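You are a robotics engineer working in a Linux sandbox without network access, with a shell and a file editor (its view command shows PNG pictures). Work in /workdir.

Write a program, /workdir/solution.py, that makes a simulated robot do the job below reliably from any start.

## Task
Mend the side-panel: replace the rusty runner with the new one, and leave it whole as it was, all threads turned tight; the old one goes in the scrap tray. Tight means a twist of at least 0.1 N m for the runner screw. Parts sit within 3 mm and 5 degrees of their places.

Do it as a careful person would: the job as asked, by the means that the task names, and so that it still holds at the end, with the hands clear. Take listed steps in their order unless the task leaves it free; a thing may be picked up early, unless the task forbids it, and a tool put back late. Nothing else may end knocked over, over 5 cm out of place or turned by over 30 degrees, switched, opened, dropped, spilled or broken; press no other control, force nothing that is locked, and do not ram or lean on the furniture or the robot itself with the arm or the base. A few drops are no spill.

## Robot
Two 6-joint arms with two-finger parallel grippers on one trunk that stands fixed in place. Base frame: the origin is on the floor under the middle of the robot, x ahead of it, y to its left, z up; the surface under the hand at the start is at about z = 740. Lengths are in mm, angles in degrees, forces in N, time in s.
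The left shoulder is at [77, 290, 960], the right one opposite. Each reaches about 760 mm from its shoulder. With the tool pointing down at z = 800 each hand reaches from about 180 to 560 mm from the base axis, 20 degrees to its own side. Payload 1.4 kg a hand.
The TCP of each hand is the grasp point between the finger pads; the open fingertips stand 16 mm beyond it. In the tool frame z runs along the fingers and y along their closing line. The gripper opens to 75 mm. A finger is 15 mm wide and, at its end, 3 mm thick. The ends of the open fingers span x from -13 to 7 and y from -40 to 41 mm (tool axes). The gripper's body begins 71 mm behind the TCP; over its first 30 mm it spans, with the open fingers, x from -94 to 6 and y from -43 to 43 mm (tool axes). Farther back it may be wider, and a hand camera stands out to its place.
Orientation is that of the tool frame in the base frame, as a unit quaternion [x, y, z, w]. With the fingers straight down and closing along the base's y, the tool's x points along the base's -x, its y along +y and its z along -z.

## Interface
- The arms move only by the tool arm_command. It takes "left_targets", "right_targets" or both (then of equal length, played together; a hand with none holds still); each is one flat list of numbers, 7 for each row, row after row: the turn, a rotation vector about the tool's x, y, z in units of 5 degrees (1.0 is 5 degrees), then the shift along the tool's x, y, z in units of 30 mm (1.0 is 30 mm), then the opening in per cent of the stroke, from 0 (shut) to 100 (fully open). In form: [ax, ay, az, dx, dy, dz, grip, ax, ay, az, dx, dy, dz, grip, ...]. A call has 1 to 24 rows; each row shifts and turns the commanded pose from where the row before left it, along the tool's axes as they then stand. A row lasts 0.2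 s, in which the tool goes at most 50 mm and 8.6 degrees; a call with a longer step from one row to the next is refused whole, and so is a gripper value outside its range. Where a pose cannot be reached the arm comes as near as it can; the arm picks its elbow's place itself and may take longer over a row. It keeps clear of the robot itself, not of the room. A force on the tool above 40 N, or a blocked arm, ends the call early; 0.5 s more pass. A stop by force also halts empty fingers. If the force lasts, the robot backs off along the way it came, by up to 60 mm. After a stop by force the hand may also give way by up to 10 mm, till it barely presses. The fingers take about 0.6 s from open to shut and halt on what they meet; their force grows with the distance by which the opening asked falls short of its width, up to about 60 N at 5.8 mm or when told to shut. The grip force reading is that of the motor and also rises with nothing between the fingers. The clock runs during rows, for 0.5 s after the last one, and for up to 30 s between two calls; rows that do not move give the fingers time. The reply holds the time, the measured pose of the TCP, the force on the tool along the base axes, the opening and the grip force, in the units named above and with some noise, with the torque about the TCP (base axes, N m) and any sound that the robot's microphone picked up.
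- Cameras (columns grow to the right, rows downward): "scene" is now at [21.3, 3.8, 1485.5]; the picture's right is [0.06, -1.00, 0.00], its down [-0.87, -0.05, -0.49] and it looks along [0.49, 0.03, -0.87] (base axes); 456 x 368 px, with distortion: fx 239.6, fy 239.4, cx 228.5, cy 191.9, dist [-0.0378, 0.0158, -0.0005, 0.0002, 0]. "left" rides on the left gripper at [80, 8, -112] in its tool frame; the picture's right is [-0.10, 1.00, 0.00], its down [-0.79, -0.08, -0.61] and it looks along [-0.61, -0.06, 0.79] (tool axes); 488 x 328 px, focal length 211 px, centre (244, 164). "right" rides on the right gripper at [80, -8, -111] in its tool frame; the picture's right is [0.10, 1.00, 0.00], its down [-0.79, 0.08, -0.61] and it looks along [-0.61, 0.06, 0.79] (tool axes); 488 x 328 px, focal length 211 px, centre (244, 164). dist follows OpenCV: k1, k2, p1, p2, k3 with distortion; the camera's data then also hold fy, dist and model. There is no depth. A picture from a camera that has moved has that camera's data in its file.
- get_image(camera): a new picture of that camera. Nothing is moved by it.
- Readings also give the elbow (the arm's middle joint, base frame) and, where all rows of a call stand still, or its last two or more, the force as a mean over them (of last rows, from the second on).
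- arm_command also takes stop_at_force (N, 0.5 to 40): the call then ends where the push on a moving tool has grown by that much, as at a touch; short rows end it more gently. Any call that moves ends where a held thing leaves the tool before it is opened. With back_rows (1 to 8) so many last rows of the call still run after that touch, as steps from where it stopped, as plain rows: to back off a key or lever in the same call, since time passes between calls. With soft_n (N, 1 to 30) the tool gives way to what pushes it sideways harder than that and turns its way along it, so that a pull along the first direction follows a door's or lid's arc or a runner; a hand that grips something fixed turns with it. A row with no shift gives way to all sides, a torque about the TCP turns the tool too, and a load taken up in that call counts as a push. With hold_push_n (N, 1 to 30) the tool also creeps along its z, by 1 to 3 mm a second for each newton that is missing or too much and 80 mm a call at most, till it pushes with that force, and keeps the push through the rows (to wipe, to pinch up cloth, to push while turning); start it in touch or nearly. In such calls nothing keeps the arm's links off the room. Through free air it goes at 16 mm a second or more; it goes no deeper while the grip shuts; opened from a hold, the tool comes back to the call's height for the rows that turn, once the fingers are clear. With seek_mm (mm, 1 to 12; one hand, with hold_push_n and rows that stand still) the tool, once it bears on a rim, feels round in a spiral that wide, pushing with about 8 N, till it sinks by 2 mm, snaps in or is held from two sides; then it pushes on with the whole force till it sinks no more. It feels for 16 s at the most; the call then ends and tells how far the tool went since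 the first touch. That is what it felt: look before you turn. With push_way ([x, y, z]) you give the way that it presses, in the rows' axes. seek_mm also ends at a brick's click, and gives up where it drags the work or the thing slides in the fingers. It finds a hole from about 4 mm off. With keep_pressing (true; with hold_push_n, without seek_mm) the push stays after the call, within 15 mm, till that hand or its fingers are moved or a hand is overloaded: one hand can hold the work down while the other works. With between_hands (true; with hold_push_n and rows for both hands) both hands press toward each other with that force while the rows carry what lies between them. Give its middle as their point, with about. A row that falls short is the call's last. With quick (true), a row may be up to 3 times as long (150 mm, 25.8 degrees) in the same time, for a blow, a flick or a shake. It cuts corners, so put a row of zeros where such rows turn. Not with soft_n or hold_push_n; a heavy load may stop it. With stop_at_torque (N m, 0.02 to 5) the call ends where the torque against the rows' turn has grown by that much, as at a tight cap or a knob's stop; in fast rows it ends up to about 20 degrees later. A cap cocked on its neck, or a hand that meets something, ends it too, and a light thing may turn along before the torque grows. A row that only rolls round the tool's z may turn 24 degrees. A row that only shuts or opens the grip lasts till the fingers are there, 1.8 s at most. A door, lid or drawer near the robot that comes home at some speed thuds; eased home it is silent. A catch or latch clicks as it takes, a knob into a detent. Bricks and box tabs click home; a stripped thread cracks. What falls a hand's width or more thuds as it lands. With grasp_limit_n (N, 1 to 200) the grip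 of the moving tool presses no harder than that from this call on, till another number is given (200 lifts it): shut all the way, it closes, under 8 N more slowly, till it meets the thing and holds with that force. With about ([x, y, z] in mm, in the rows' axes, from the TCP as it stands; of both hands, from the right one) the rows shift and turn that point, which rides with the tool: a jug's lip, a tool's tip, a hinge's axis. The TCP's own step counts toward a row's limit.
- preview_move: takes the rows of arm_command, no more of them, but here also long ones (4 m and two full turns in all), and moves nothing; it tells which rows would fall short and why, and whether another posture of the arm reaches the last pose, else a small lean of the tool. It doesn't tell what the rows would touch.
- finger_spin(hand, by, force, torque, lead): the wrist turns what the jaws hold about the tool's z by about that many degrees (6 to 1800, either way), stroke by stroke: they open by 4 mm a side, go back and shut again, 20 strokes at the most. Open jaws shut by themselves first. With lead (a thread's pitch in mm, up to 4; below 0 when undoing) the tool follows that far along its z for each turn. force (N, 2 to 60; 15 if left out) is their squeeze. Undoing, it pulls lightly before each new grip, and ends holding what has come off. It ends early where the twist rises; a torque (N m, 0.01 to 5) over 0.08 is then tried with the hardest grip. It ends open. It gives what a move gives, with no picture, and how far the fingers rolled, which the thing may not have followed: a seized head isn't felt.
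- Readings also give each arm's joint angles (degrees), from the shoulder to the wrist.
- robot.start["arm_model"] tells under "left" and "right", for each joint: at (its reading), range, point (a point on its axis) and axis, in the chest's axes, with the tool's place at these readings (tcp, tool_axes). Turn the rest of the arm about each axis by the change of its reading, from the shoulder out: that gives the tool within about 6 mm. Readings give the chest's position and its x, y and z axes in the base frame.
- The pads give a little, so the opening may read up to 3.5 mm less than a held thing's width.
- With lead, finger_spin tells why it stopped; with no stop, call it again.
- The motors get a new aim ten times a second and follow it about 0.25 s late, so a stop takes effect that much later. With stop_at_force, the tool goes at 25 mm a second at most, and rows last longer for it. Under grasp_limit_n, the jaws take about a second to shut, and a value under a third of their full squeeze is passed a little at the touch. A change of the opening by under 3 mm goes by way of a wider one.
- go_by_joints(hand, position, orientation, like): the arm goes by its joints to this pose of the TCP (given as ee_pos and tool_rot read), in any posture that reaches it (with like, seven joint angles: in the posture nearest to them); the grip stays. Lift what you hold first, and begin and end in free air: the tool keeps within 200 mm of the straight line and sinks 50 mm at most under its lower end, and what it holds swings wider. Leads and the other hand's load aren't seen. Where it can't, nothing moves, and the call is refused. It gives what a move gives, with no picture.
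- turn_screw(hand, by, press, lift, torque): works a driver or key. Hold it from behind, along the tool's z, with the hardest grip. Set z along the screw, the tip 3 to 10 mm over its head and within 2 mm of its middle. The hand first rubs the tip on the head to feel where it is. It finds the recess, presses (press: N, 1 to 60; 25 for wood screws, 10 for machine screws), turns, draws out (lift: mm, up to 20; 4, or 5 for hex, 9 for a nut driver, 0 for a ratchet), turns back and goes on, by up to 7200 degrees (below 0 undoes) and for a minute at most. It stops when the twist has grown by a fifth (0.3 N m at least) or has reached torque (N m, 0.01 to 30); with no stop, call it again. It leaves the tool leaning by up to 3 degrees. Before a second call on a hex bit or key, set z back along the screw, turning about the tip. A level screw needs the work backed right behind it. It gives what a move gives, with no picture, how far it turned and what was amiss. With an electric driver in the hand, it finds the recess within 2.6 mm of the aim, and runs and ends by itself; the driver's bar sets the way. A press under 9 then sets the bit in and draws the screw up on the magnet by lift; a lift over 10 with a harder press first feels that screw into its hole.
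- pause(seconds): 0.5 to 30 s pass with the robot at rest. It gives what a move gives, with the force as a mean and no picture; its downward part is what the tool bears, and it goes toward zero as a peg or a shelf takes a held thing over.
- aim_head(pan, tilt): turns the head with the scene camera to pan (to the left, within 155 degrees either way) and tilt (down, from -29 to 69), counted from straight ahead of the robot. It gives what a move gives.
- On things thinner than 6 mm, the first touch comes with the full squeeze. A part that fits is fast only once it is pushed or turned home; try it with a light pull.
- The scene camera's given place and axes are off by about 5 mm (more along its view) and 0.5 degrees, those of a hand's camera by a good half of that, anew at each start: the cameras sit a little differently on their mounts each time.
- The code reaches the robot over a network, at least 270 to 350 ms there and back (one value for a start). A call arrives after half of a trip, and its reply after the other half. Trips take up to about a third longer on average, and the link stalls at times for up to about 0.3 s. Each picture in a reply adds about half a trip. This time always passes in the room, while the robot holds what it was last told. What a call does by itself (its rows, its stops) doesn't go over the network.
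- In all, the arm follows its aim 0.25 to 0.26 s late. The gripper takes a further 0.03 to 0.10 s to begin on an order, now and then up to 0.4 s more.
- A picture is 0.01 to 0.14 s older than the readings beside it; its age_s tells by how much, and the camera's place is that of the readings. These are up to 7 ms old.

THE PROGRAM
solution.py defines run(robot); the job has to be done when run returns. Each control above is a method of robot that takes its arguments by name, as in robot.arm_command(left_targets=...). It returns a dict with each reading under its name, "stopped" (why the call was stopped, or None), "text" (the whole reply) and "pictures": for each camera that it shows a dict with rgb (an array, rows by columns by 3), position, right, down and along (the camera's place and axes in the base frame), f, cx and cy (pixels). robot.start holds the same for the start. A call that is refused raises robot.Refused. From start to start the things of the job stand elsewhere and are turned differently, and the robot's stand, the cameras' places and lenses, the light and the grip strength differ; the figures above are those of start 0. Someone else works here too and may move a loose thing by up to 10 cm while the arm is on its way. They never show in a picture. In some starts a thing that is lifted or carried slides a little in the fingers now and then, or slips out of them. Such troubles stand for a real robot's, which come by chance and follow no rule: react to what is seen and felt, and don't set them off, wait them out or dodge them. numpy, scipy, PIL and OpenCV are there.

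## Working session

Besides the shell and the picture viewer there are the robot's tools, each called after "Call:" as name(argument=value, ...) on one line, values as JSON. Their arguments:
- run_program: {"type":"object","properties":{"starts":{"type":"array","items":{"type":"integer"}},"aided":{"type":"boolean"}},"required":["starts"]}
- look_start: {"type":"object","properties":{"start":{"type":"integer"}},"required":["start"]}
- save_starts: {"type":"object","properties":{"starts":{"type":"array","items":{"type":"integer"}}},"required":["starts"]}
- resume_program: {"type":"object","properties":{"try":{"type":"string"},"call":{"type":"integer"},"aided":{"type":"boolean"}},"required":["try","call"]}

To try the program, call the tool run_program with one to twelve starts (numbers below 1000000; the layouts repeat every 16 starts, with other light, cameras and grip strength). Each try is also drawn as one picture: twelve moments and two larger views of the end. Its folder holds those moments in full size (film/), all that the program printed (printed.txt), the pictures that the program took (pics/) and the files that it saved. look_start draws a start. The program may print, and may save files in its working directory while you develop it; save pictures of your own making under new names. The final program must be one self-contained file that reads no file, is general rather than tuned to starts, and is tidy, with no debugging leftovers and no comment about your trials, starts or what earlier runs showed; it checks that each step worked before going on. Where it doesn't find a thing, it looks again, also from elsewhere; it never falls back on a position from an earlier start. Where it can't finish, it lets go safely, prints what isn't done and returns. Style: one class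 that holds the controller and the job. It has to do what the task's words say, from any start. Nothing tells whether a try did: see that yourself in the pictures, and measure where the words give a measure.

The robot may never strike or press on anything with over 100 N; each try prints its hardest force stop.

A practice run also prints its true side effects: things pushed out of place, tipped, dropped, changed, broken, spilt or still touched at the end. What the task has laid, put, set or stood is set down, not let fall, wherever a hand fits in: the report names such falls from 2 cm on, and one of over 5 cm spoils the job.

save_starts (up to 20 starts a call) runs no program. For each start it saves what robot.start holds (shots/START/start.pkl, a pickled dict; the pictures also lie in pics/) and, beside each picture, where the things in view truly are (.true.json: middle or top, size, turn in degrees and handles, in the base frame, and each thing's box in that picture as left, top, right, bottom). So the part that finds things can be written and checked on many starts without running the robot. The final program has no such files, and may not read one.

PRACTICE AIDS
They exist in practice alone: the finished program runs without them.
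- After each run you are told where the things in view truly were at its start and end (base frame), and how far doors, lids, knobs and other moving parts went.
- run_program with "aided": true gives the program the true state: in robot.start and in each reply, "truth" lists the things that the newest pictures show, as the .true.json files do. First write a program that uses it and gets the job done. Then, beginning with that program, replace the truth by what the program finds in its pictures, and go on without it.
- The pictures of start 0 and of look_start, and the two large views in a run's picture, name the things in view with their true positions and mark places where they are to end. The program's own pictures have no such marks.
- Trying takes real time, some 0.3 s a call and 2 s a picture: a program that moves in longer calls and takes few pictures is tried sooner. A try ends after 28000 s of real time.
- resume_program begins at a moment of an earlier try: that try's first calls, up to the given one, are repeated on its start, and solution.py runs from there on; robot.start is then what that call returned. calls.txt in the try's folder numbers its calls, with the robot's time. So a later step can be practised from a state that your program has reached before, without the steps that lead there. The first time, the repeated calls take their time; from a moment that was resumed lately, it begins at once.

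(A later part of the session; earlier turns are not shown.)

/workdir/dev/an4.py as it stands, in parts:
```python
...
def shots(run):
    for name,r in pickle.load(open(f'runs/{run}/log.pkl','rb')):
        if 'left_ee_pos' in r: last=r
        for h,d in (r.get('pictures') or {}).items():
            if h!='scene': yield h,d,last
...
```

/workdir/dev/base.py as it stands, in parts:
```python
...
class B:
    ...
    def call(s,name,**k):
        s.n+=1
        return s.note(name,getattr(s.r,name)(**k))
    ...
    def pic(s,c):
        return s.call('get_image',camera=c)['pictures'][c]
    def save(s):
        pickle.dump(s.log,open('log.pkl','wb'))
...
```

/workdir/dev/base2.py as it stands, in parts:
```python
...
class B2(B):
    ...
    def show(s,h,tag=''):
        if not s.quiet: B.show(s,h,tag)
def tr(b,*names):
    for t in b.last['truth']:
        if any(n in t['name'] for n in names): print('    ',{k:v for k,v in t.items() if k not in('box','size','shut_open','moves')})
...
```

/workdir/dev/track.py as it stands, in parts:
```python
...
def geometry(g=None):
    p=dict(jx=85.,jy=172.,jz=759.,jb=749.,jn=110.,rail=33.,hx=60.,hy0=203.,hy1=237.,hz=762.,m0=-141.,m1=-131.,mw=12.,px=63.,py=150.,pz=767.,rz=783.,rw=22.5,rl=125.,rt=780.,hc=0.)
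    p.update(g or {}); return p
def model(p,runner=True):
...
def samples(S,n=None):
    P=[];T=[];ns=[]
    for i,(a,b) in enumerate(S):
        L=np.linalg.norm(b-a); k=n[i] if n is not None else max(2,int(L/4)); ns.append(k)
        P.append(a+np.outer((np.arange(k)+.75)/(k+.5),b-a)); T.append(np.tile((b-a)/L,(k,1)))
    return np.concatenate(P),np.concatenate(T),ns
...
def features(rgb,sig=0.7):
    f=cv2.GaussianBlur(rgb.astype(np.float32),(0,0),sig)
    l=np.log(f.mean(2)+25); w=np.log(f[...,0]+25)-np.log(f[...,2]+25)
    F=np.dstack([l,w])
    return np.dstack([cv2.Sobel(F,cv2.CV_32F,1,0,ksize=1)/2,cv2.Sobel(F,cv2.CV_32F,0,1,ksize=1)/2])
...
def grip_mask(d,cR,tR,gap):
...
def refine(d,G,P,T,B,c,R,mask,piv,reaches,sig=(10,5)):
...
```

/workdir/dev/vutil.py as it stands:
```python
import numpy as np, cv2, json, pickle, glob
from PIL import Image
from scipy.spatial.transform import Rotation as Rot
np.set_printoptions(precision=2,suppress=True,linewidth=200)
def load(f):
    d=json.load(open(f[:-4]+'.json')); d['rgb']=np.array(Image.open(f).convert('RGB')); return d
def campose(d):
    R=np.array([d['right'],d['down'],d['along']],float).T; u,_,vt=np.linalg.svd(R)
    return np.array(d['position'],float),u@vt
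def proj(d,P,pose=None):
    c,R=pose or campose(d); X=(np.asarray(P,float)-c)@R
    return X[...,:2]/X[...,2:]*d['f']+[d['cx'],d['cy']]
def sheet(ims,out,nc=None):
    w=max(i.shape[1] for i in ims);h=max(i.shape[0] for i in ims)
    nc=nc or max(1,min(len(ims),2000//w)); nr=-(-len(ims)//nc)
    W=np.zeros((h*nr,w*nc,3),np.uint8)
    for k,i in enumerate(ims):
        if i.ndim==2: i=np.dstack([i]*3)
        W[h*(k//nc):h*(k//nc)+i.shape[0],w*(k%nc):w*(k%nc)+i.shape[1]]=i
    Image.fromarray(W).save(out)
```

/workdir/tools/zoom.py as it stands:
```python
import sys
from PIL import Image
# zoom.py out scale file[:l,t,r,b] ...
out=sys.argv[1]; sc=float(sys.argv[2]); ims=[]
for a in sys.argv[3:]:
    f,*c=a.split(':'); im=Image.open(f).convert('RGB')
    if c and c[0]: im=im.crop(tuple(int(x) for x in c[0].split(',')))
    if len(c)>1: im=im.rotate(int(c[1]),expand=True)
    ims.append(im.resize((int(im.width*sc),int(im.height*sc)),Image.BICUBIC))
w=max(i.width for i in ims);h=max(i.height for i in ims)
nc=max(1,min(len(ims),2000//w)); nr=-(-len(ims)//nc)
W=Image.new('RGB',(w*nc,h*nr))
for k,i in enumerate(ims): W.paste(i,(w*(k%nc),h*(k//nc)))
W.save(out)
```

Call:
run_program(starts=[0,2], aided=true)

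```text
start 0: the program ran to its end; ended at 156 s after 81 calls; force stops 0; side effects: none; picture: runs/006_start0/film.png
truly, at the start (base frame, mm): runner middle [450.0, -258.0, 746.0], turned 176.0 degrees; runner screw middle [415.0, 85.0, 765.0], turned -90.0 degrees; runner screw middle [415.0, -10.0, 765.0], turned -90.0 degrees; runner screw middle [415.0, -105.0, 765.0], turned -90.0 degrees; rusty runner middle [415.0, -20.0, 773.0], turned -90.0 degrees; scrap tray top [433.0, 336.0, 744.0], turned 6.0 degrees; oak side-panel middle [440.0, -20.0, 766.0], turned -90.0 degrees; scrap tray middle [433.0, 336.0, 754.0], turned 6.0 degrees; electric cross screwdriver middle [591.0, -21.0, 899.0], turned -111.0 degrees; cross screwdriver middle [394.0, -402.0, 755.0], turned -34.0 degrees; tool block middle [590.0, -21.0, 775.0], turned -111.0 degrees
truly, at the end (base frame, mm): runner middle [450.0, -258.0, 746.0], turned 176.0 degrees; runner screw middle [415.0, 85.0, 765.0], turned -90.0 degrees; runner screw middle [415.0, -10.0, 765.0], turned -90.0 degrees; runner screw middle [415.0, -105.0, 765.0], turned -90.0 degrees; rusty runner middle [415.0, -20.0, 773.0], turned -90.0 degrees; scrap tray top [433.0, 336.0, 744.0], turned 6.0 degrees; oak side-panel middle [440.0, -20.0, 766.0], turned -90.0 degrees; tool block middle [590.0, -21.0, 775.0], turned -111.0 degrees; electric cross screwdriver middle [591.0, -21.0, 899.0], turned -111.0 degrees; scrap tray middle [433.0, 336.0, 754.0], turned 6.0 degrees; cross screwdriver middle [394.0, -402.0, 755.0], turned -34.0 degrees; leaflet middle [722.0, 334.0, 873.0], turned -84.0 degrees
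7.7] err [-0.4  0.2 -1.2] [-0.  -0.   0.1] F [0.3, 0.6, -0.8] T [-0.02, 0.0, -0.02] gap 21.4 0.0 None
#65 t=87.5  right p [ 416.5 -107.9  827.1] err [-0.9 -0.3  0.2] [ 0.  -0.1  0. ] F [0.5, -0.4, -0.1] T [-0.01, 0.02, 0.04] gap 21.4 0.1 None
#66 t=92.6  right p [ 415.2 -104.6  823.7] err [-1.6 -0.4 -1.1] [-0.1  0.1 -0.1] F [-0.1, 0.0, 0.2] T [0.02, -0.02, 0.01] gap 21.4 0.1 None
#67 t=97.7  right p [ 416.2 -115.1  825.8] err [-2.4 -0.9 -2. ] [-0.2  0.4  0.3] F [0.1, -0.7, 0.5] T [-0.04, -0.01, 0.02] gap 21.4 0.0 None
#68 t=102.8  right p [ 416.4 -114.1  827.6] err [-2.1 -0.9 -2.8] [-0.2  0.4  0.1] F [0.1, 0.4, -1.0] T [-0.01, -0.02, 0.01] gap 21.4 0.1 None
#69 t=107.9  right p [ 417.1 -104.4  824.3] err [-1.2 -0.1  0.1] [0.2 0.  0.1] F [-0.1, -0.3, 0.1] T [0.02, 0.04, 0.01] gap 21.4 0.1 None
#70 t=112.9  right p [ 414.4 -106.2  826.9] err [-1.5  0.5 -1.5] [-0.2  0.   0.2] F [-1.3, -1.2, 0.2] T [0.0, 0.02, 0.02] gap 21.4 0.0 None
#71 t=118.0  right p [ 417.2 -110.8  823. ] err [-1.4 -0.4  0.2] [-0.1 -0.  -0.2] F [0.3, 0.7, 0.4] T [-0.01, 0.02, -0.01] gap 21.4 0.0 None
#72 t=123.1  right p [ 414.2 -115.7  824. ] err [-2.3 -0.7 -2.8] [-0.4  0.4  0.1] F [0.6, 0.2, 0.4] T [-0.01, 0.0, -0.01] gap 21.4 0.1 None
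#73 t=128.1  right p [ 419.9 -110.8  824.6] err [-1.4 -0.4 -0.9] [-0.1  0.1 -0.3] F [0.0, -0.8, -0.5] T [-0.02, -0.02, 0.01] gap 21.4 0.0 None
#74 t=131.7  right p [ 423.7 -107.8  829.6] err [-2.8 -1.6 -5.2] [-0.4  0.8 -0.3] F [0.2, -0.5, -0.5] T [0.0, -0.02, -0.03] gap 21.4 0.0 None
#75 t=135.1  right p [ 417.9 -109.3  828.2] err [-2.9 -0.5 -3.7] [-0.3  0.6  0. ] F [-0.4, 0.0, 0.4] T [0.02, 0.03, -0.01] gap 21.4 0.1 None
#76 t=138.6  right p [ 422.8 -115.7  829.5] err [-1.7  0.8 -0.4] [-0.  -0.1  0.2] F [-0.5, -0.1, 0.4] T [0.06, -0.02, 0.0] gap 21.4 0.0 None
#77 t=142.1  right p [ 412.5 -111.   827.1] err [-2.3 -0.1 -2.7] [-0.1  0.4 -0.1] F [1.0, 0.8, 0.2] T [-0.01, 0.0, -0.01] gap 21.4 0.1 None
#78 t=145.5  right p [ 418.  -106.3  827.8] err [-2.4  0.4  0.8] [ 0.   0.1 -0.1] F [-0.6, -0.5, 0.4] T [-0.01, -0.01, -0.02] gap 21.4 0.3 None
#79 t=149.0  right p [ 422.1 -111.6  828.8] err [-2.7 -0.2 -1.5] [-0.4  0.4  0.1] F [-0.1, 0.3, -0.5] T [0.01, 0.02, 0.04] gap 21.4 0.1 None
#80 t=152.5  right p [ 416.2 -111.6  826.5] err [-0.6  0.5  0.8] [ 0.1 -0.1 -0.2] F [-1.2, -0.5, -0.3] T [-0.01, 0.01, 0.01] gap 21.4 0.1 None
#81 t=156.0  right p [ 419.4 -118.2  824.8] err [-1.6  1.2 -0.4] [-0.1 -0.1 -0.1] F [-0.5, 0.5, 1.8] T [-0.04, 0.0, 0.01] gap 21.4 0.0 None

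start 2: the program ran to its end; ended at 157 s after 81 calls; force stops 0; side effects: none; picture: runs/006_start2/film.png
truly, at the start (base frame, mm): runner middle [608.0, -246.0, 746.0], turned -180.0 degrees; rusty runner middle [465.0, -20.0, 773.0], turned -90.0 degrees; scrap tray top [473.0, 354.0, 744.0], turned 6.0 degrees; oak side-panel middle [490.0, -20.0, 766.0], turned -90.0 degrees; scrap tray middle [473.0, 354.0, 754.0], turned 6.0 degrees; electric cross screwdriver middle [671.0, -23.0, 899.0], turned -70.0 degrees; cross screwdriver middle [573.0, -349.0, 755.0], turned 16.0 degrees; tool block middle [670.0, -24.0, 775.0], turned -70.0 degrees
truly, at the end (base frame, mm): runner middle [608.0, -246.0, 746.0], turned -180.0 degrees; runner screw middle [465.0, 85.0, 765.0], turned -90.0 degrees; runner screw middle [465.0, -105.0, 765.0], turned -90.0 degrees; rusty runner middle [465.0, -20.0, 773.0], turned -90.0 degrees; scrap tray top [473.0, 354.0, 744.0], turned 6.0 degrees; oak side-panel middle [490.0, -20.0, 766.0], turned -90.0 degrees; scrap tray middle [473.0, 354.0, 754.0], turned 6.0 degrees; tool block middle [670.0, -24.0, 775.0], turned -70.0 degrees; cross screwdriver middle [573.0, -349.0, 755.0], turned 16.0 degrees; electric cross screwdriver middle [671.0, -23.0, 899.0], turned -70.0 degrees
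rr [-1.9 -0.7 -2.5] [-0.3  0.3  0.2] F [0.6, -0.4, 0.1] T [-0.01, -0.04, 0.02] gap 21.1 0.2 None
#65 t=88.0  right p [ 417.7 -108.1  827.1] err [ 0.3 -0.5  0.2] [-0.2 -0.3 -0.1] F [0.5, -0.4, 0.0] T [-0.02, 0.0, -0.05] gap 21.1 0.0 None
#66 t=93.0  right p [ 416.  -105.8  825.1] err [-0.8 -1.6  0.3] [-0.1  0.1 -0.2] F [-0.7, -0.4, -0.4] T [-0.02, -0.02, 0.01] gap 21.1 0.1 None
#67 t=98.1  right p [ 416.5 -115.1  825.7] err [-2.1 -0.9 -2.1] [-0.3  0.3  0.2] F [-0.9, -0.7, -0.1] T [0.0, 0.03, 0.02] gap 21.1 0.0 None
#68 t=103.1  right p [ 417.2 -114.1  828.1] err [-1.3 -0.9 -2.4] [-0.2  0.4  0.3] F [-0.2, -0.5, 0.7] T [0.02, -0.03, -0.02] gap 21.1 0.1 None
#69 t=108.2  right p [ 418.  -104.2  825.2] err [-0.3  0.1  0.9] [-0.1 -0.3  0.1] F [0.1, -0.7, 0.1] T [-0.03, -0.02, -0.01] gap 21.1 0.1 None
#70 t=113.3  right p [ 414.2 -107.2  826. ] err [-1.7 -0.5 -2.4] [-0.2  0.4  0.2] F [-0.4, 0.5, -0.4] T [-0.02, 0.04, 0.03] gap 21.1 0.1 None
#71 t=118.4  right p [ 417.8 -110.8  824. ] err [-0.7 -0.4  1.1] [-0.2 -0.1  0.1] F [-0.6, 0.7, 0.0] T [0.01, 0.02, 0.02] gap 21.1 0.0 None
#72 t=123.6  right p [ 414.8 -115.6  824.2] err [-1.7 -0.6 -2.6] [-0.2  0.4 -0.1] F [0.4, -0.3, 0.4] T [0.0, 0.01, 0.0] gap 21.1 0.1 None
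#73 t=128.7  right p [ 420.4 -110.9  824.6] err [-0.9 -0.5 -1. ] [-0.1 -0.  -0. ] F [-0.2, 0.2, 0.0] T [-0.01, 0.0, -0.03] gap 21.1 0.0 None
#74 t=132.3  right p [ 424.  -108.4  828.9] err [-2.5 -2.2 -5.9] [-0.6  0.8 -0.1] F [0.8, 0.5, -0.2] T [0.0, 0.03, -0.01] gap 21.1 0.1 None
#75 t=135.7  right p [ 418.4 -109.1  828.1] err [-2.4 -0.3 -3.8] [-0.3  0.7  0. ] F [-0.3, -1.2, -0.4] T [-0.02, 0.01, 0.0] gap 21.1 0.1 None
#76 t=139.2  right p [ 422.8 -115.7  828.3] err [-1.7  0.8 -1.6] [-0.1  0.   0.2] F [-0.5, -0.2, -0.6] T [0.01, -0.02, -0.01] gap 21.1 0.0 None
#77 t=142.7  right p [ 412.7 -110.9  825.9] err [-2.1  0.  -3.9] [-0.3  0.5 -0.1] F [0.1, 0.6, 0.2] T [0.0, 0.01, 0.01] gap 21.1 0.0 None
#78 t=146.2  right p [ 420.1 -106.7  826.4] err [-0.3  0.  -0.6] [-0.1 -0.  -0.1] F [0.7, 0.0, -0.5] T [-0.02, -0.06, -0.01] gap 21.1 0.0 None
#79 t=149.7  right p [ 422.  -110.2  827.5] err [-2.7  1.2 -2.8] [-0.2  0.4  0.1] F [-0.9, -0.3, -0.7] T [0.01, 0.04, 0.0] gap 21.1 0.0 None
#80 t=153.2  right p [ 417.1 -112.1  826.5] err [ 0.3 -0.   0.8] [ 0.  -0.3 -0.3] F [-0.8, -0.6, 0.4] T [0.0, -0.04, 0.01] gap 21.1 0.1 None
#81 t=156.7  right p [ 420.8 -118.3  825.9] err [-0.2  1.1  0.7] [-0.  -0.3 -0.2] F [-0.2, -0.1, -0.9] T [-0.04, -0.01, 0.02] gap 21.1 0.1 None
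```

```bash
cd /workdir; python3 -c "import matplotlib; print(matplotlib.__version__)"; cat > dev/an5.py <<'E'
import pickle,numpy as np
np.set_printoptions(precision=2,suppress=True,linewidth=200)
A=pickle.load(open('runs/006_start0/rec.pkl','rb'));B=pickle.load(open('runs/006_start2/rec.pkl','rb'))
s=np.array([1,1,-1,1,1,1])
for a,b in zip(A,B):
    if a[0]==0: print('%5.2f'%a[1][0],a[2]*s,(a[1]-a[2])*s,'|',(b[1]-b[2])*s)
for m in (1,2,3):
  for X in (A,B):
    e=np.array([a[1]-a[2] for a in X if a[0]==m]); print(m,e.mean(0),e.std(0))
E
python3 dev/an5.py
```

```text
 0.15 [-0.02 -0.87 -0.93  0.08  0.32  0.17] [ 0.17  1.02  1.08  0.07 -0.17 -0.02] | [ 0.12  0.71  0.83 -0.47 -0.33 -0.3 ]
 0.30 [ 0.1  -0.56 -0.55  0.19  0.56  0.27] [ 0.2   0.86  0.85  0.11 -0.26  0.03] | [ 0.2   0.75  0.67 -0.31 -0.34 -0.22]
 0.45 [ 0.15 -0.28 -0.16  0.4   0.43  0.22] [0.3  0.73 0.61 0.05 0.02 0.23] | [ 0.33  0.86  0.76 -0.17 -0.08 -0.09]
 0.60 [ 0.17 -0.27 -0.13  0.41  0.44  0.25] [0.43 0.87 0.73 0.19 0.16 0.35] | [0.42 0.85 0.71 0.08 0.17 0.13]
 0.75 [0.53 0.23 0.47 0.75 0.56 0.44] [0.22 0.52 0.28 0.   0.19 0.31] | [0.48 0.99 0.89 0.26 0.31 0.3 ]
 0.90 [0.66 0.14 0.39 0.65 0.6  0.57] [0.24 0.76 0.51 0.25 0.3  0.33] | [0.37 0.66 0.47 0.06 0.24 0.32]
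 1.05 [0.77 0.2  0.44 0.63 0.62 0.68] [0.28 0.85 0.61 0.42 0.43 0.37] | [0.49 0.78 0.57 0.2  0.38 0.44]
 1.20 [0.73 0.18 0.42 0.61 0.49 0.54] [0.47 1.02 0.78 0.59 0.71 0.66] | [ 0.37  0.54  0.27 -0.08  0.33  0.45]
 1.05 [0.78 0.21 0.46 0.64 0.62 0.69] [0.27 0.84 0.59 0.41 0.43 0.36] | [ 0.24  0.29 -0.15 -0.27  0.27  0.31]
 0.90 [0.71 0.22 0.45 0.61 0.49 0.52] [0.19 0.68 0.45 0.29 0.41 0.38] | [ 0.17  0.27 -0.11 -0.01  0.19  0.23]
 0.75 [0.73 0.22 0.48 0.66 0.62 0.68] [0.02 0.53 0.27 0.09 0.13 0.07] | [ 0.06  0.02 -0.48 -0.41 -0.04  0.13]
 0.60 [0.58 0.24 0.44 0.47 0.51 0.65] [ 0.02  0.36  0.16  0.13  0.09 -0.05] | [-0.05 -0.03 -0.48 -0.39 -0.09  0.01]
 0.45 [0.58 0.24 0.44 0.47 0.51 0.65] [-0.13  0.21  0.01 -0.02 -0.06 -0.2 ] | [-0.08 -0.24 -0.66 -0.63 -0.33 -0.12]
 0.30 [0.51 0.24 0.45 0.47 0.49 0.57] [-0.21  0.06 -0.15 -0.17 -0.19 -0.27] | [-0.16 -0.38 -0.8  -0.74 -0.25 -0.32]
 0.15 [0.34 0.22 0.41 0.31 0.27 0.64] [-0.19 -0.07 -0.26 -0.16 -0.12 -0.49] | [-0.17 -0.4  -0.44 -0.26 -0.16 -0.1 ]
-0.00 [0.28 0.21 0.42 0.33 0.26 0.58] [-0.28 -0.21 -0.42 -0.33 -0.26 -0.58] | [-0.35 -0.6  -0.29 -0.2  -0.42 -0.32]
-0.15 [0.03 0.25 0.32 0.3  0.07 0.13] [-0.18 -0.4  -0.47 -0.45 -0.22 -0.28] | [-0.34 -0.73 -0.42 -0.35 -0.54 -0.31]
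-0.30 [-0.03  0.25 -0.04 -0.16  0.08  0.07] [-0.27 -0.55 -0.26 -0.14 -0.38 -0.37] | [-0.36 -0.87 -0.62 -0.57 -0.67 -0.33]
-0.45 [-0.07  0.23 -0.07 -0.18  0.07 -0.01] [-0.38 -0.68 -0.38 -0.27 -0.52 -0.44] | [-0.25 -0.77 -0.1  -0.11 -0.36 -0.47]
-0.60 [-0.3   0.18 -0.49 -0.57 -0.2  -0.32] [-0.3  -0.78 -0.11 -0.03 -0.4  -0.28] | [-0.19 -0.92 -0.26 -0.28 -0.48 -0.52]
-0.75 [-0.44  0.15 -0.49 -0.55 -0.34 -0.45] [-0.31 -0.9  -0.26 -0.2  -0.41 -0.3 ] | [-0.31 -1.06 -0.42 -0.45 -0.63 -0.64]
-0.90 [-0.71 -0.27 -1.09 -1.22 -0.53 -0.47] [-0.19 -0.63  0.19  0.32 -0.37 -0.43] | [-0.21 -1.06 -0.38 -0.39 -0.28 -0.34]
-1.05 [-0.72 -0.25 -1.01 -1.16 -0.53 -0.48] [-0.33 -0.8  -0.04  0.11 -0.52 -0.57] | [-0.3  -1.21 -0.53 -0.54 -0.42 -0.43]
-1.20 [-1.01 -0.3  -1.06 -1.19 -0.95 -0.99] [-0.19 -0.9  -0.14 -0.01 -0.25 -0.21] | [-0.47 -1.26 -0.59 -0.61 -0.7  -0.58]
-1.05 [-0.96 -0.28 -1.06 -1.18 -0.82 -0.92] [-0.09 -0.77  0.01  0.13 -0.23 -0.13] | [-0.32 -1.11 -0.45 -0.47 -0.55 -0.43]
-0.90 [-0.92 -0.29 -1.03 -1.14 -0.81 -0.87] [ 0.02 -0.61  0.13  0.24 -0.09 -0.03] | [-0.2  -1.01 -0.37 -0.33 -0.41 -0.31]
-0.75 [-0.72 -0.34 -1.11 -1.18 -0.8  -0.93] [-0.03 -0.41  0.36  0.43  0.05  0.18] | [-0.03 -0.85 -0.2  -0.18 -0.25 -0.15]
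-0.60 [-0.71 -0.34 -1.08 -1.16 -0.8  -0.92] [ 0.11 -0.26  0.48  0.56  0.2   0.32] | [ 0.14 -0.63 -0.01 -0.28 -0.07  0.02]
-0.45 [-0.68 -0.35 -1.08 -1.16 -0.91 -0.88] [ 0.23 -0.1   0.63  0.71  0.46  0.43] | [ 0.11 -0.58  0.12 -0.06 -0.05  0.11]
-0.30 [-0.43 -0.27 -0.88 -0.45 -0.61 -0.78] [ 0.13 -0.03  0.58  0.15  0.31  0.48] | [ 0.13 -0.41  0.25  0.06  0.2   0.24]
-0.15 [-0.42 -0.25 -0.83 -0.41 -0.61 -0.77] [0.27 0.1  0.68 0.26 0.46 0.62] | [ 0.26 -0.18  0.56  0.4   0.33  0.37]
 0.00 [-0.41 -0.24 -0.81 -0.4  -0.61 -0.76] [0.41 0.24 0.81 0.4  0.61 0.76] | [ 0.18 -0.17  0.49  0.31  0.01  0.47]
 0.15 [-0.07 -0.3  -0.8  -0.42 -0.29 -0.19] [0.22 0.45 0.95 0.57 0.44 0.34] | [0.38 0.02 0.67 0.48 0.39 0.51]
 0.30 [ 0.02 -0.26 -0.05  0.18 -0.15 -0.15] [0.28 0.56 0.35 0.12 0.45 0.45] | [0.5  0.2  0.78 0.56 0.53 0.63]
 0.45 [ 0.01 -0.24 -0.03  0.18 -0.15 -0.16] [0.44 0.69 0.48 0.27 0.6  0.61] | [0.35 0.32 0.29 0.19 0.4  0.64]
 0.60 [ 0.2  -0.24 -0.    0.2  -0.12 -0.07] [0.4  0.84 0.6  0.4  0.72 0.67] | [0.48 0.46 0.43 0.33 0.55 0.78]
 0.75 [0.36 0.26 0.61 0.81 0.19 0.19] [ 0.39  0.49  0.14 -0.06  0.56  0.56] | [0.46 0.55 0.45 0.29 0.56 0.63]
 0.90 [0.59 0.18 0.51 0.79 0.22 0.42] [0.31 0.72 0.39 0.11 0.68 0.48] | [0.5  0.69 0.54 0.39 0.69 0.66]
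 1.05 [0.68 0.22 0.55 0.79 0.24 0.51] [0.37 0.83 0.5  0.26 0.81 0.54] | [0.25 0.71 0.66 0.33 0.27 0.68]
 1.20 [0.96 0.49 0.64 0.99 0.56 0.65] [0.24 0.71 0.56 0.21 0.64 0.55] | [0.35 0.6  0.42 0.23 0.29 0.43]
 0.80 [0.81 0.53 0.7  1.03 0.67 0.75] [-0.01  0.27  0.1  -0.23  0.13  0.05] | [0.08 0.28 0.19 0.05 0.   0.15]
 0.40 [0.66 0.55 0.69 0.52 0.5  0.72] [-0.26 -0.15 -0.29 -0.12 -0.1  -0.32] | [-0.13 -0.19 -0.39 -0.54 -0.13 -0.19]
-0.00 [ 0.33  0.54  0.13 -0.14  0.48  0.62] [-0.33 -0.54 -0.13  0.14 -0.48 -0.62] | [-0.27 -0.46 -0.54 -0.46 -0.45 -0.56]
-0.40 [-0.23  0.56  0.14 -0.08 -0.1  -0.11] [-0.17 -0.96 -0.54 -0.32 -0.3  -0.29] | [-0.43 -0.88 -0.77 -0.69 -0.78 -0.39]
-0.80 [-0.55 -0.04 -0.61 -0.73 -0.43 -0.43] [-0.25 -0.76 -0.19 -0.07 -0.37 -0.37] | [-0.23 -1.12 -0.45 -0.32 -0.3  -0.12]
-1.20 [-0.92 -0.46 -1.16 -1.22 -0.67 -0.67] [-0.28 -0.74 -0.04  0.02 -0.53 -0.53] | [-0.21 -1.25 -0.75 -0.62 -0.34 -0.47]
-0.80 [-0.82 -0.44 -1.12 -1.19 -0.55 -0.69] [ 0.02 -0.36  0.32  0.39 -0.25 -0.11] | [ 0.1  -0.85 -0.11 -0.12 -0.05 -0.04]
-0.40 [-0.62 -0.3  -0.87 -0.62 -0.59 -0.71] [ 0.22 -0.1   0.47  0.22  0.19  0.31] | [ 0.28 -0.49  0.21  0.03  0.35  0.26]
-0.00 [-0.41 -0.3  -0.45 -0.21 -0.57 -0.65] [0.41 0.3  0.45 0.21 0.57 0.65] | [ 0.41 -0.09  0.62  0.39  0.39  0.63]
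 0.40 [ 0.15 -0.37 -0.39 -0.16  0.01 -0.03] [0.25 0.77 0.79 0.56 0.39 0.43] | [0.38 0.27 0.08 0.11 0.44 0.41]
 0.80 [0.59 0.1  0.33 0.5  0.51 0.65] [0.21 0.7  0.47 0.3  0.29 0.15] | [0.3  0.66 0.41 0.26 0.24 0.75]
 1.20 [0.91 0.37 0.6  0.75 0.73 0.7 ] [0.29 0.83 0.6  0.45 0.47 0.5 ] | [0.45 0.8  0.67 0.54 0.5  0.65]
 0.80 [0.74 0.49 0.73 0.64 0.62 0.68] [0.06 0.31 0.07 0.16 0.18 0.12] | [0.09 0.42 0.26 0.11 0.11 0.3 ]
 0.40 [0.69 0.48 0.75 0.66 0.61 0.64] [-0.29 -0.08 -0.35 -0.26 -0.21 -0.24] | [-0.07  0.09 -0.01 -0.1  -0.18 -0.13]
-0.00 [0.24 0.45 0.57 0.49 0.33 0.53] [-0.24 -0.45 -0.57 -0.49 -0.33 -0.53] | [-0.27 -0.24 -0.37 -0.5  -0.33 -0.46]
1 [-0.01 -0.01 -0.32  0.14  0.05  0.05] [0.03 0.18 0.16 0.13 0.06 0.11]
1 [-0.04 -0.19 -0.11  0.03 -0.06  0.09] [0.08 0.22 0.12 0.16 0.14 0.14]
2 [-0.08  0.04 -0.42  0.16 -0.04 -0.03] [0.07 0.18 0.06 0.11 0.11 0.17]
2 [-0.03  0.01 -0.28  0.07 -0.07  0.04] [0.08 0.23 0.12 0.13 0.11 0.12]
3 [-0.15  0.   -0.37  0.09 -0.06 -0.2 ] [0.09 0.3  0.08 0.15 0.08 0.1 ]
3 [-0.12 -0.2  -0.2   0.09 -0.08 -0.17] [0.12 0.34 0.12 0.16 0.09 0.11]Traceback (most recent call last):
  File "<string>", line 1, in <module>
    import matplotlib; print(matplotlib.__version__)
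    ^^^^^^^^^^^^^^^^^
ModuleNotFoundError: No module named 'matplotlib'
```

```bash
cd /workdir; P=runs/005_start0/pics; ls $P/*.png; python3 tools/zoom.py view/a.png 4 $(for f in $(ls $P/*.png | tail -n 3); do echo $f:170,60,330,180; done); python3 - <<'E'
import sys; sys.path.insert(0,'dev')
from an4 import *
B,S=model(geometry()); P,T,ns=samples(S); O=np.array([440,-20,0.])
for h,d,r in list(shots('005_start0'))[2:]:
    c,R=campose(d); c=c-O; tp=np.array(r[h+'_ee_pos'])-O; tR=Rot.from_quat(r[h+'_tool_rot']).as_matrix()
    mask=grip_mask(d,(c,R),(tp,tR),r[h+'_finger_gap']); G=features(d['rgb'])
    Q0=Rot.from_rotvec(np.radians([1.9,-5.5,1.1])).as_matrix(); t0=np.array([-6.2,8.2,1.2])
    c2,R2,sc,n,H=refine(d,G,P,T,B,tp+t0+Q0@(c-tp),Q0@R,mask,tp,[8,8,6,5,4,3,2,2,1.5,1.5]); Q=R2@R.T
    t=c2+Q@(tp-c)
    print(h,tp+O,'true',t+O,'dTCP',t-tp,'rot',np.degrees(Rot.from_matrix(Q).as_rotvec()),round(sc),n,(Q@tR)[:,2])
E
```

```text
runs/005_start0/pics/000_left.png
runs/005_start0/pics/000_right.png
runs/005_start0/pics/000_scene.png
runs/005_start0/pics/011_right.png
runs/005_start0/pics/019_right.png
runs/005_start0/pics/071_right.png
right [ 421.4 -114.1  819.9] true [ 416.28 -105.71  819.68] dTCP [-5.12  8.39 -0.22] rot [ 1.55 -5.36  1.07] 285 463 [-0.   -0.01 -1.  ]
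right [ 417.8 -116.3  796. ] true [ 412.67 -107.8   795.68] dTCP [-5.13  8.5  -0.32] rot [ 1.59 -5.26  1.13] 274 439 [-0.01 -0.01 -1.  ]
right [ 420.5 -112.7  794.7] true [ 416.67 -105.88  794.73] dTCP [-3.83  6.82  0.03] rot [ 1.46 -5.16  0.8 ] 280 450 [-0.   -0.01 -1.  ]
```

View /workdir/view/a.png

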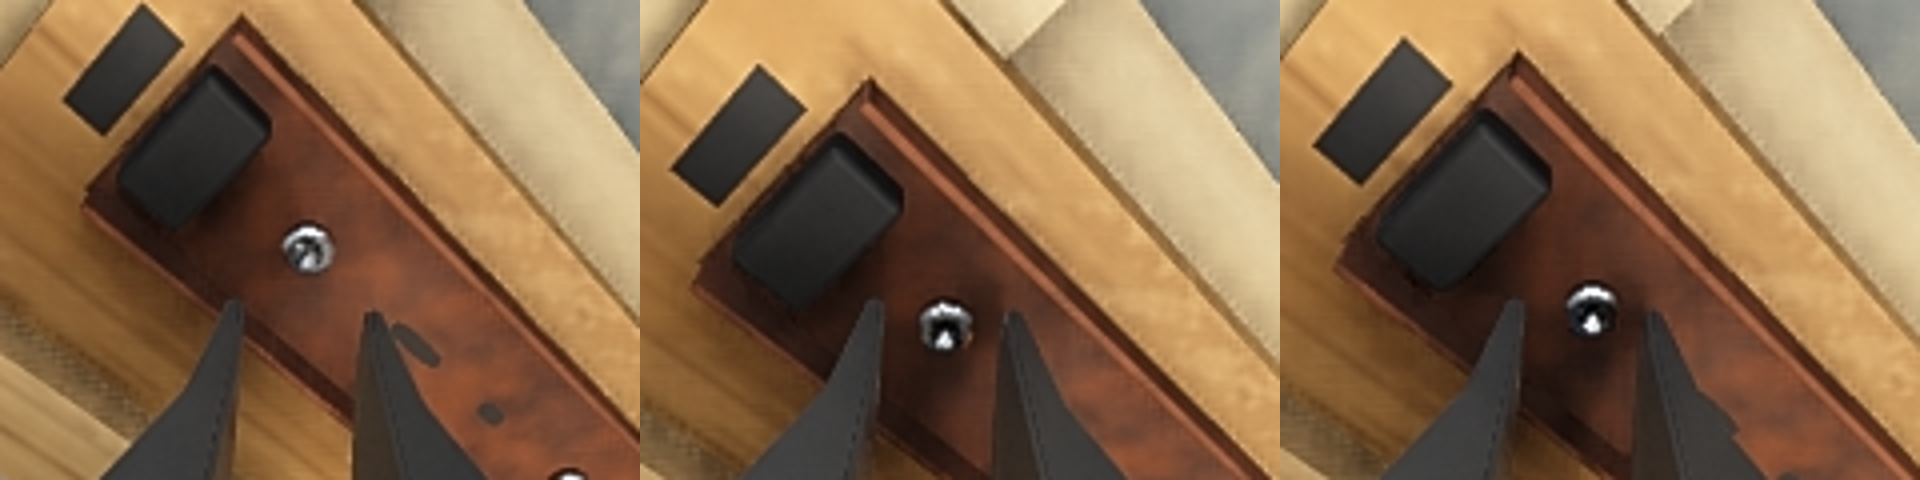

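```bash
cd /workdir; cat > dev/e6.py <<'E'
def run(robot):
    import os
    print(os.getcwd(),os.path.exists('/workdir/shots/0/start.pkl'),'arm_model' in robot.start)
    b=B(robot); h='right'; b.grip[h]=28
    try:
        b.call('arm_command',right_targets=[0,0,0,0,0,.1,28]*8,stop_at_force=4); b.show(h); b.pic(h)
        b.call('arm_command',right_targets=[0,0,0,0,0,0,0]*4); b.show(h); b.pic(h); tr(b,'screw')
        r=b.call('finger_spin',hand=h,by=-360,force=60,torque=1,lead=-1.5); print(r['text']); b.pic(h); tr(b,'screw')
    finally: b.save()
E
cat dev/kin.py dev/base.py dev/base2.py dev/e6.py > solution.py
```

```text
(no output)
```

Call:
resume_program(try="005_start0", call=59, aided=true)

```text
start 0: the program ran to its end; ended at 75 s after 6 calls; force stops 0; side effects: none; picture: runs/007_start0/film.png
truly, at the start (base frame, mm): runner middle [450.0, -258.0, 746.0], turned 176.0 degrees; runner screw middle [415.0, 85.0, 765.0], turned -90.0 degrees; runner screw middle [415.0, -10.0, 765.0], turned -90.0 degrees; runner screw middle [415.0, -105.0, 765.0], turned -90.0 degrees; rusty runner middle [415.0, -20.0, 773.0], turned -90.0 degrees; scrap tray top [433.0, 336.0, 744.0], turned 6.0 degrees; oak side-panel middle [440.0, -20.0, 766.0], turned -90.0 degrees; scrap tray middle [433.0, 336.0, 754.0], turned 6.0 degrees; electric cross screwdriver middle [591.0, -21.0, 899.0], turned -111.0 degrees; cross screwdriver middle [394.0, -402.0, 755.0], turned -34.0 degrees; tool block middle [590.0, -21.0, 775.0], turned -111.0 degrees
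truly, at the end (base frame, mm): runner middle [450.0, -258.0, 746.0], turned 176.0 degrees; runner screw middle [415.0, 85.0, 765.0], turned -90.0 degrees; runner screw middle [415.0, -10.0, 765.0], turned -90.0 degrees; runner screw middle [415.0, -105.0, 765.0], turned -90.0 degrees; rusty runner middle [415.0, -20.0, 773.0], turned -90.0 degrees; scrap tray top [433.0, 336.0, 744.0], turned 6.0 degrees; oak side-panel middle [440.0, -20.0, 766.0], turned -90.0 degrees; tool block middle [590.0, -21.0, 775.0], turned -111.0 degrees; scrap tray middle [433.0, 336.0, 754.0], turned 6.0 degrees; electric cross screwdriver middle [591.0, -21.0, 899.0], turned -111.0 degrees; leaflet middle [722.0, 334.0, 873.0], turned -84.0 degrees
1] gap 21.4 0.0 stopped in row 4 (right hand): the force on the tool changed by as much as was asked; the commanded pose now lies on the row's line, as far along as the tool got
#3 t=71.6  right p [ 419.3 -113.5  794.9] err [-1.3 -0.8  0.1] [-0.1  0.4  0.1] F [-0.7, -0.1, -0.5] T [-0.02, -0.03, -0.02] gap 0.0 42.5 None
     {'name': 'runner screw', 'centre': [415.0, 85.0, 765.0], 'yaw': -90.0, 'tilt': 0, 'foot_top_z': [758.0, 773.0]}
     {'name': 'runner screw', 'centre': [415.0, -10.0, 765.0], 'yaw': -90.0, 'tilt': 0, 'foot_top_z': [758.0, 773.0]}
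     {'name': 'runner screw', 'centre': [415.0, -105.0, 765.0], 'yaw': -90.0, 'tilt': 0, 'foot_top_z': [758.0, 773.0]}
     {'name': 'electric cross screwdriver', 'centre': [591.0, -21.0, 899.0], 'yaw': -111.0, 'tilt': 0, 'foot_top_z': [832.0, 966.0]}
     {'name': 'cross screwdriver', 'centre': [394.0, -402.0, 755.0], 'yaw': -34.0, 'tilt': 0, 'foot_top_z': [740.0, 771.0], 'handles': [[347.0, -371.0, 755.0]]}
time_s: 74.5
left_ee_pos: [328.4, 260.1, 929.5]
left_tool_rot: [-0.003, 0.986, 0.004, 0.169]
left_ft_force: [0.0, 0.1, -1.6]
left_mean force: [-0.11, 0.06, -0.11]
left_wrist_torque: [0.0, -0.02, 0.01]
left_finger_gap: 75.0
left_grasp_force: 0.1
left_joint angles: [9.2, -7.3, 0.0, 122.7, 45.4, 93.5, 8.9]
left_elbow: [47.0, 301.9, 1221.9]
right_ee_pos: [419.4, -113.4, 794.9]
right_tool_rot: [-0.336, 0.94, 0.001, -0.053]
right_ft_force: [-1.2, -0.2, 0.2]
right_mean force: [-1.02, -0.38, 0.07]
right_wrist_torque: [-0.01, 0.01, 0.0]
right_finger_gap: 0.0
right_grasp_force: 42.4
right_joint angles: [28.2, 54.6, 0.0, 68.5, 62.9, 89.0, -11.1]
right_elbow: [266.9, -188.8, 1113.1]
chest position: [0.0, -0.1, 960.0]
chest axes: [[1.0, 0.0, 0.0], [0.0, 1.0, 0.0], [0.0, 0.0, 1.0]]
head pan, tilt: [3.2, 60.8]
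fingers rolled: 0.0
strokes: 0
stopped: the jaws are shut, and hold nothing
     {'name': 'runner screw', 'centre': [415.0, 85.0, 765.0], 'yaw': -90.0, 'tilt': 0, 'foot_top_z': [758.0, 773.0]}
     {'name': 'runner screw', 'centre': [415.0, -10.0, 765.0], 'yaw': -90.0, 'tilt': 0, 'foot_top_z': [758.0, 773.0]}
     {'name': 'runner screw', 'centre': [415.0, -105.0, 765.0], 'yaw': -90.0, 'tilt': 0, 'foot_top_z': [758.0, 773.0]}
     {'name': 'electric cross screwdriver', 'centre': [591.0, -21.0, 899.0], 'yaw': -111.0, 'tilt': 0, 'foot_top_z': [832.0, 966.0]}
     {'name': 'cross screwdriver', 'centre': [394.0, -402.0, 755.0], 'yaw': -34.0, 'tilt': 0, 'foot_top_z': [740.0, 771.0], 'handles': [[347.0, -371.0, 755.0]]}
```

```bash
cd /workdir; head -3 runs/007_start0/printed.txt | cut -c1-250; cat > dev/e6.py <<'E'
def short(r): print({k:v for k,v in r.items() if not k.startswith(('left','chest','head','text','truth','pictures','right'))})
def run(robot):
    b=B(robot); h='right'; b.grip[h]=28
    try:
        for i in range(4): b.call('arm_command',right_targets=[0,0,0,0,0,.1,28]*2); b.show(h)
        b.pic(h)
        b.call('arm_command',right_targets=[0,0,0,0,0,0,0]*4); b.show(h); b.pic(h)
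        r=b.call('finger_spin',hand=h,by=-360,force=60,torque=1,lead=-1.5); short(r); b.show(h); b.pic(h); tr(b,'runner screw')
    finally: b.save()
E
cat dev/kin.py dev/base.py dev/base2.py dev/e6.py > solution.py
```

```text
/workdir/runs/007_start0 True True
#1 t=69.0  right p [ 420.5 -113.3  794.5] err [-0.1 -0.6 -0.3] [-0.   0.1 -0.1] F [-0.5, -0.6, -0.3] T [0.0, 0.0, 0.01] gap 21.4 0.0 stopped in row 4 (right hand): the force on the tool changed by as much as was asked; the commanded pose now lies on 
#3 t=71.6  right p [ 419.3 -113.5  794.9] err [-1.3 -0.8  0.1] [-0.1  0.4  0.1] F [-0.7, -0.1, -0.5] T [-0.02, -0.03, -0.02] gap 0.0 42.5 None
```

Call:
resume_program(try="005_start0", call=59, aided=true)

```text
start 0: the program ran to its end; ended at 102 s after 9 calls; force stops 0; side effects: none; picture: runs/008_start0/film.png
truly, at the start (base frame, mm): runner middle [450.0, -258.0, 746.0], turned 176.0 degrees; runner screw middle [415.0, 85.0, 765.0], turned -90.0 degrees; runner screw middle [415.0, -10.0, 765.0], turned -90.0 degrees; runner screw middle [415.0, -105.0, 765.0], turned -90.0 degrees; rusty runner middle [415.0, -20.0, 773.0], turned -90.0 degrees; scrap tray top [433.0, 336.0, 744.0], turned 6.0 degrees; oak side-panel middle [440.0, -20.0, 766.0], turned -90.0 degrees; scrap tray middle [433.0, 336.0, 754.0], turned 6.0 degrees; electric cross screwdriver middle [591.0, -21.0, 899.0], turned -111.0 degrees; cross screwdriver middle [394.0, -402.0, 755.0], turned -34.0 degrees; tool block middle [590.0, -21.0, 775.0], turned -111.0 degrees
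truly, at the end (base frame, mm): runner middle [450.0, -258.0, 746.0], turned 176.0 degrees; runner screw middle [415.0, 85.0, 765.0], turned -90.0 degrees; runner screw middle [415.0, -10.0, 765.0], turned -90.0 degrees; runner screw middle [415.0, -105.0, 766.0], turned -1.0 degrees; rusty runner middle [415.0, -20.0, 773.0], turned -90.0 degrees; scrap tray top [433.0, 336.0, 744.0], turned 6.0 degrees; oak side-panel middle [440.0, -20.0, 766.0], turned -90.0 degrees; electric cross screwdriver shaft middle [590.0, -21.0, 795.0], turned to -0.0 degrees (shut 0.0, open 360.0); tool block middle [590.0, -21.0, 775.0], turned -111.0 degrees; scrap tray middle [433.0, 336.0, 754.0], turned 6.0 degrees; electric cross screwdriver middle [591.0, -21.0, 899.0], turned -111.0 degrees; cross screwdriver middle [394.0, -402.0, 755.0], turned -34.0 degrees; leaflet middle [722.0, 334.0, 873.0], turned -84.0 degrees
truly, parts that move: electric cross screwdriver shaft turns from 0 (shut) to 360 (open) degrees: -0 at the start, -0 to -0 on the way, -0 at the end
#1 t=68.7  right p [ 420.7 -112.3  793.1] err [ 0.   0.1 -1.8] [-0.1  0.1  0.1] F [-1.8, -0.9, 0.5] T [0.02, -0.05, -0.03] gap 21.4 0.2 None
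#2 t=70.0  right p [ 421.  -112.2  792.9] err [ 0.3  0.2 -2. ] [ 0.  -0.   0.1] F [-0.4, -0.1, 2.4] T [-0.03, -0.06, 0.04] gap 21.4 0.1 None
#3 t=71.2  right p [ 420.8 -112.2  792.6] err [ 0.1  0.2 -2.3] [ 0.  -0.   0.1] F [-1.3, 0.6, 5.8] T [0.02, -0.09, 0.01] gap 21.4 0.1 None
#4 t=72.5  right p [ 420.2 -112.1  792.4] err [-0.5  0.3 -2.5] [ 0.  -0.   0.1] F [0.5, 0.9, 7.0] T [-0.03, -0.14, 0.0] gap 21.2 0.0 None
#6 t=75.1  right p [ 420.2 -111.3  791. ] err [-0.5  1.1 -3.9] [0.2 0.1 0.1] F [0.4, -0.2, 7.9] T [0.0, -0.01, -0.06] gap 9.1 60.2 None
{'stopped': 'the grip shut on nothing', 'time_s': 101.3, 'fingers rolled': -90.0, 'strokes': 2}
#8 t=101.3  right p [ 419.5 -112.6  788.2] err [-1.2 -0.2 -6.7] [ 9.7  2.9 94.2] F [-0.2, -0.1, 1.8] T [-0.03, 0.01, -0.02] gap 0.0 44.4 the grip shut on nothing
     {'name': 'runner screw', 'centre': [415.0, 85.0, 765.0], 'yaw': -90.0, 'tilt': 0, 'foot_top_z': [758.0, 773.0]}
     {'name': 'runner screw', 'centre': [415.0, -10.0, 765.0], 'yaw': -90.0, 'tilt': 0, 'foot_top_z': [758.0, 773.0]}
     {'name': 'runner screw', 'centre': [415.0, -105.0, 766.0], 'yaw': -1.0, 'tilt': 0, 'foot_top_z': [758.0, 773.0]}
```

```bash
cd /workdir; P=runs/008_start0/pics; ls $P/*.png; python3 tools/zoom.py view/a.png 5 $(for f in $(ls $P/*right.png | tail -n 3); do echo $f:185,90,305,190; done); python3 - <<'E'
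import sys; sys.path.insert(0,'dev')
from an4 import *
B,S=model(geometry()); P,T,ns=samples(S); O=np.array([440,-20,0.])
for h,d,r in list(shots('008_start0')):
    c,R=campose(d); c=c-O; tp=np.array(r[h+'_ee_pos'])-O; tR=Rot.from_quat(r[h+'_tool_rot']).as_matrix()
    mask=grip_mask(d,(c,R),(tp,tR),r[h+'_finger_gap']); G=features(d['rgb'])
    Q0=Rot.from_rotvec(np.radians([1.9,-5.5,1.1])).as_matrix(); t0=np.array([-6.2,8.2,1.2])
    c2,R2,sc,n,H=refine(d,G,P,T,B,tp+t0+Q0@(c-tp),Q0@R,mask,tp,[8,8,6,5,4,3,2,2,1.5,1.5]); Q=R2@R.T
    t=c2+Q@(tp-c)
    print(h,tp+O,'true',t+O,'dTCP',t-tp,'rot',np.degrees(Rot.from_matrix(Q).as_rotvec()),round(sc),n,(Q@tR)[:,2],(np.array([415,-105,773])-O-t)@Q@tR)
E
```

```text
runs/008_start0/pics/073_right.png
runs/008_start0/pics/079_right.png
runs/008_start0/pics/081_right.png
runs/008_start0/pics/084_right.png
right [ 420.7 -112.4  794.9] true [ 416.9  -105.51  794.84] dTCP [-3.8   6.89 -0.06] rot [ 1.44 -5.13  0.8 ] 282 453 [-0.   -0.01 -1.  ] [ 0.98  1.67 21.84]
right [ 420.2 -112.1  792.4] true [ 416.38 -105.55  792.53] dTCP [-3.82  6.55  0.13] rot [ 1.49 -5.15  0.78] 280 448 [-0.   -0.01 -1.  ] [ 0.59  1.36 19.53]
right [ 420.2 -111.3  791. ] true [ 415.59 -105.19  790.47] dTCP [-4.61  6.11 -0.53] rot [ 2.1  -5.9   0.81] 268 444 [ 0.01  0.01 -1.  ] [ 0.55  0.51 17.47]
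right [ 419.5 -112.6  788.2] true [ 412.65 -101.61  792.23] dTCP [-6.85 10.99  4.03] rot [ 2.11 -9.    0.99] 164 502 [ 0.05  0.01 -1.  ] [ 3.52  1.67 19.28]
```

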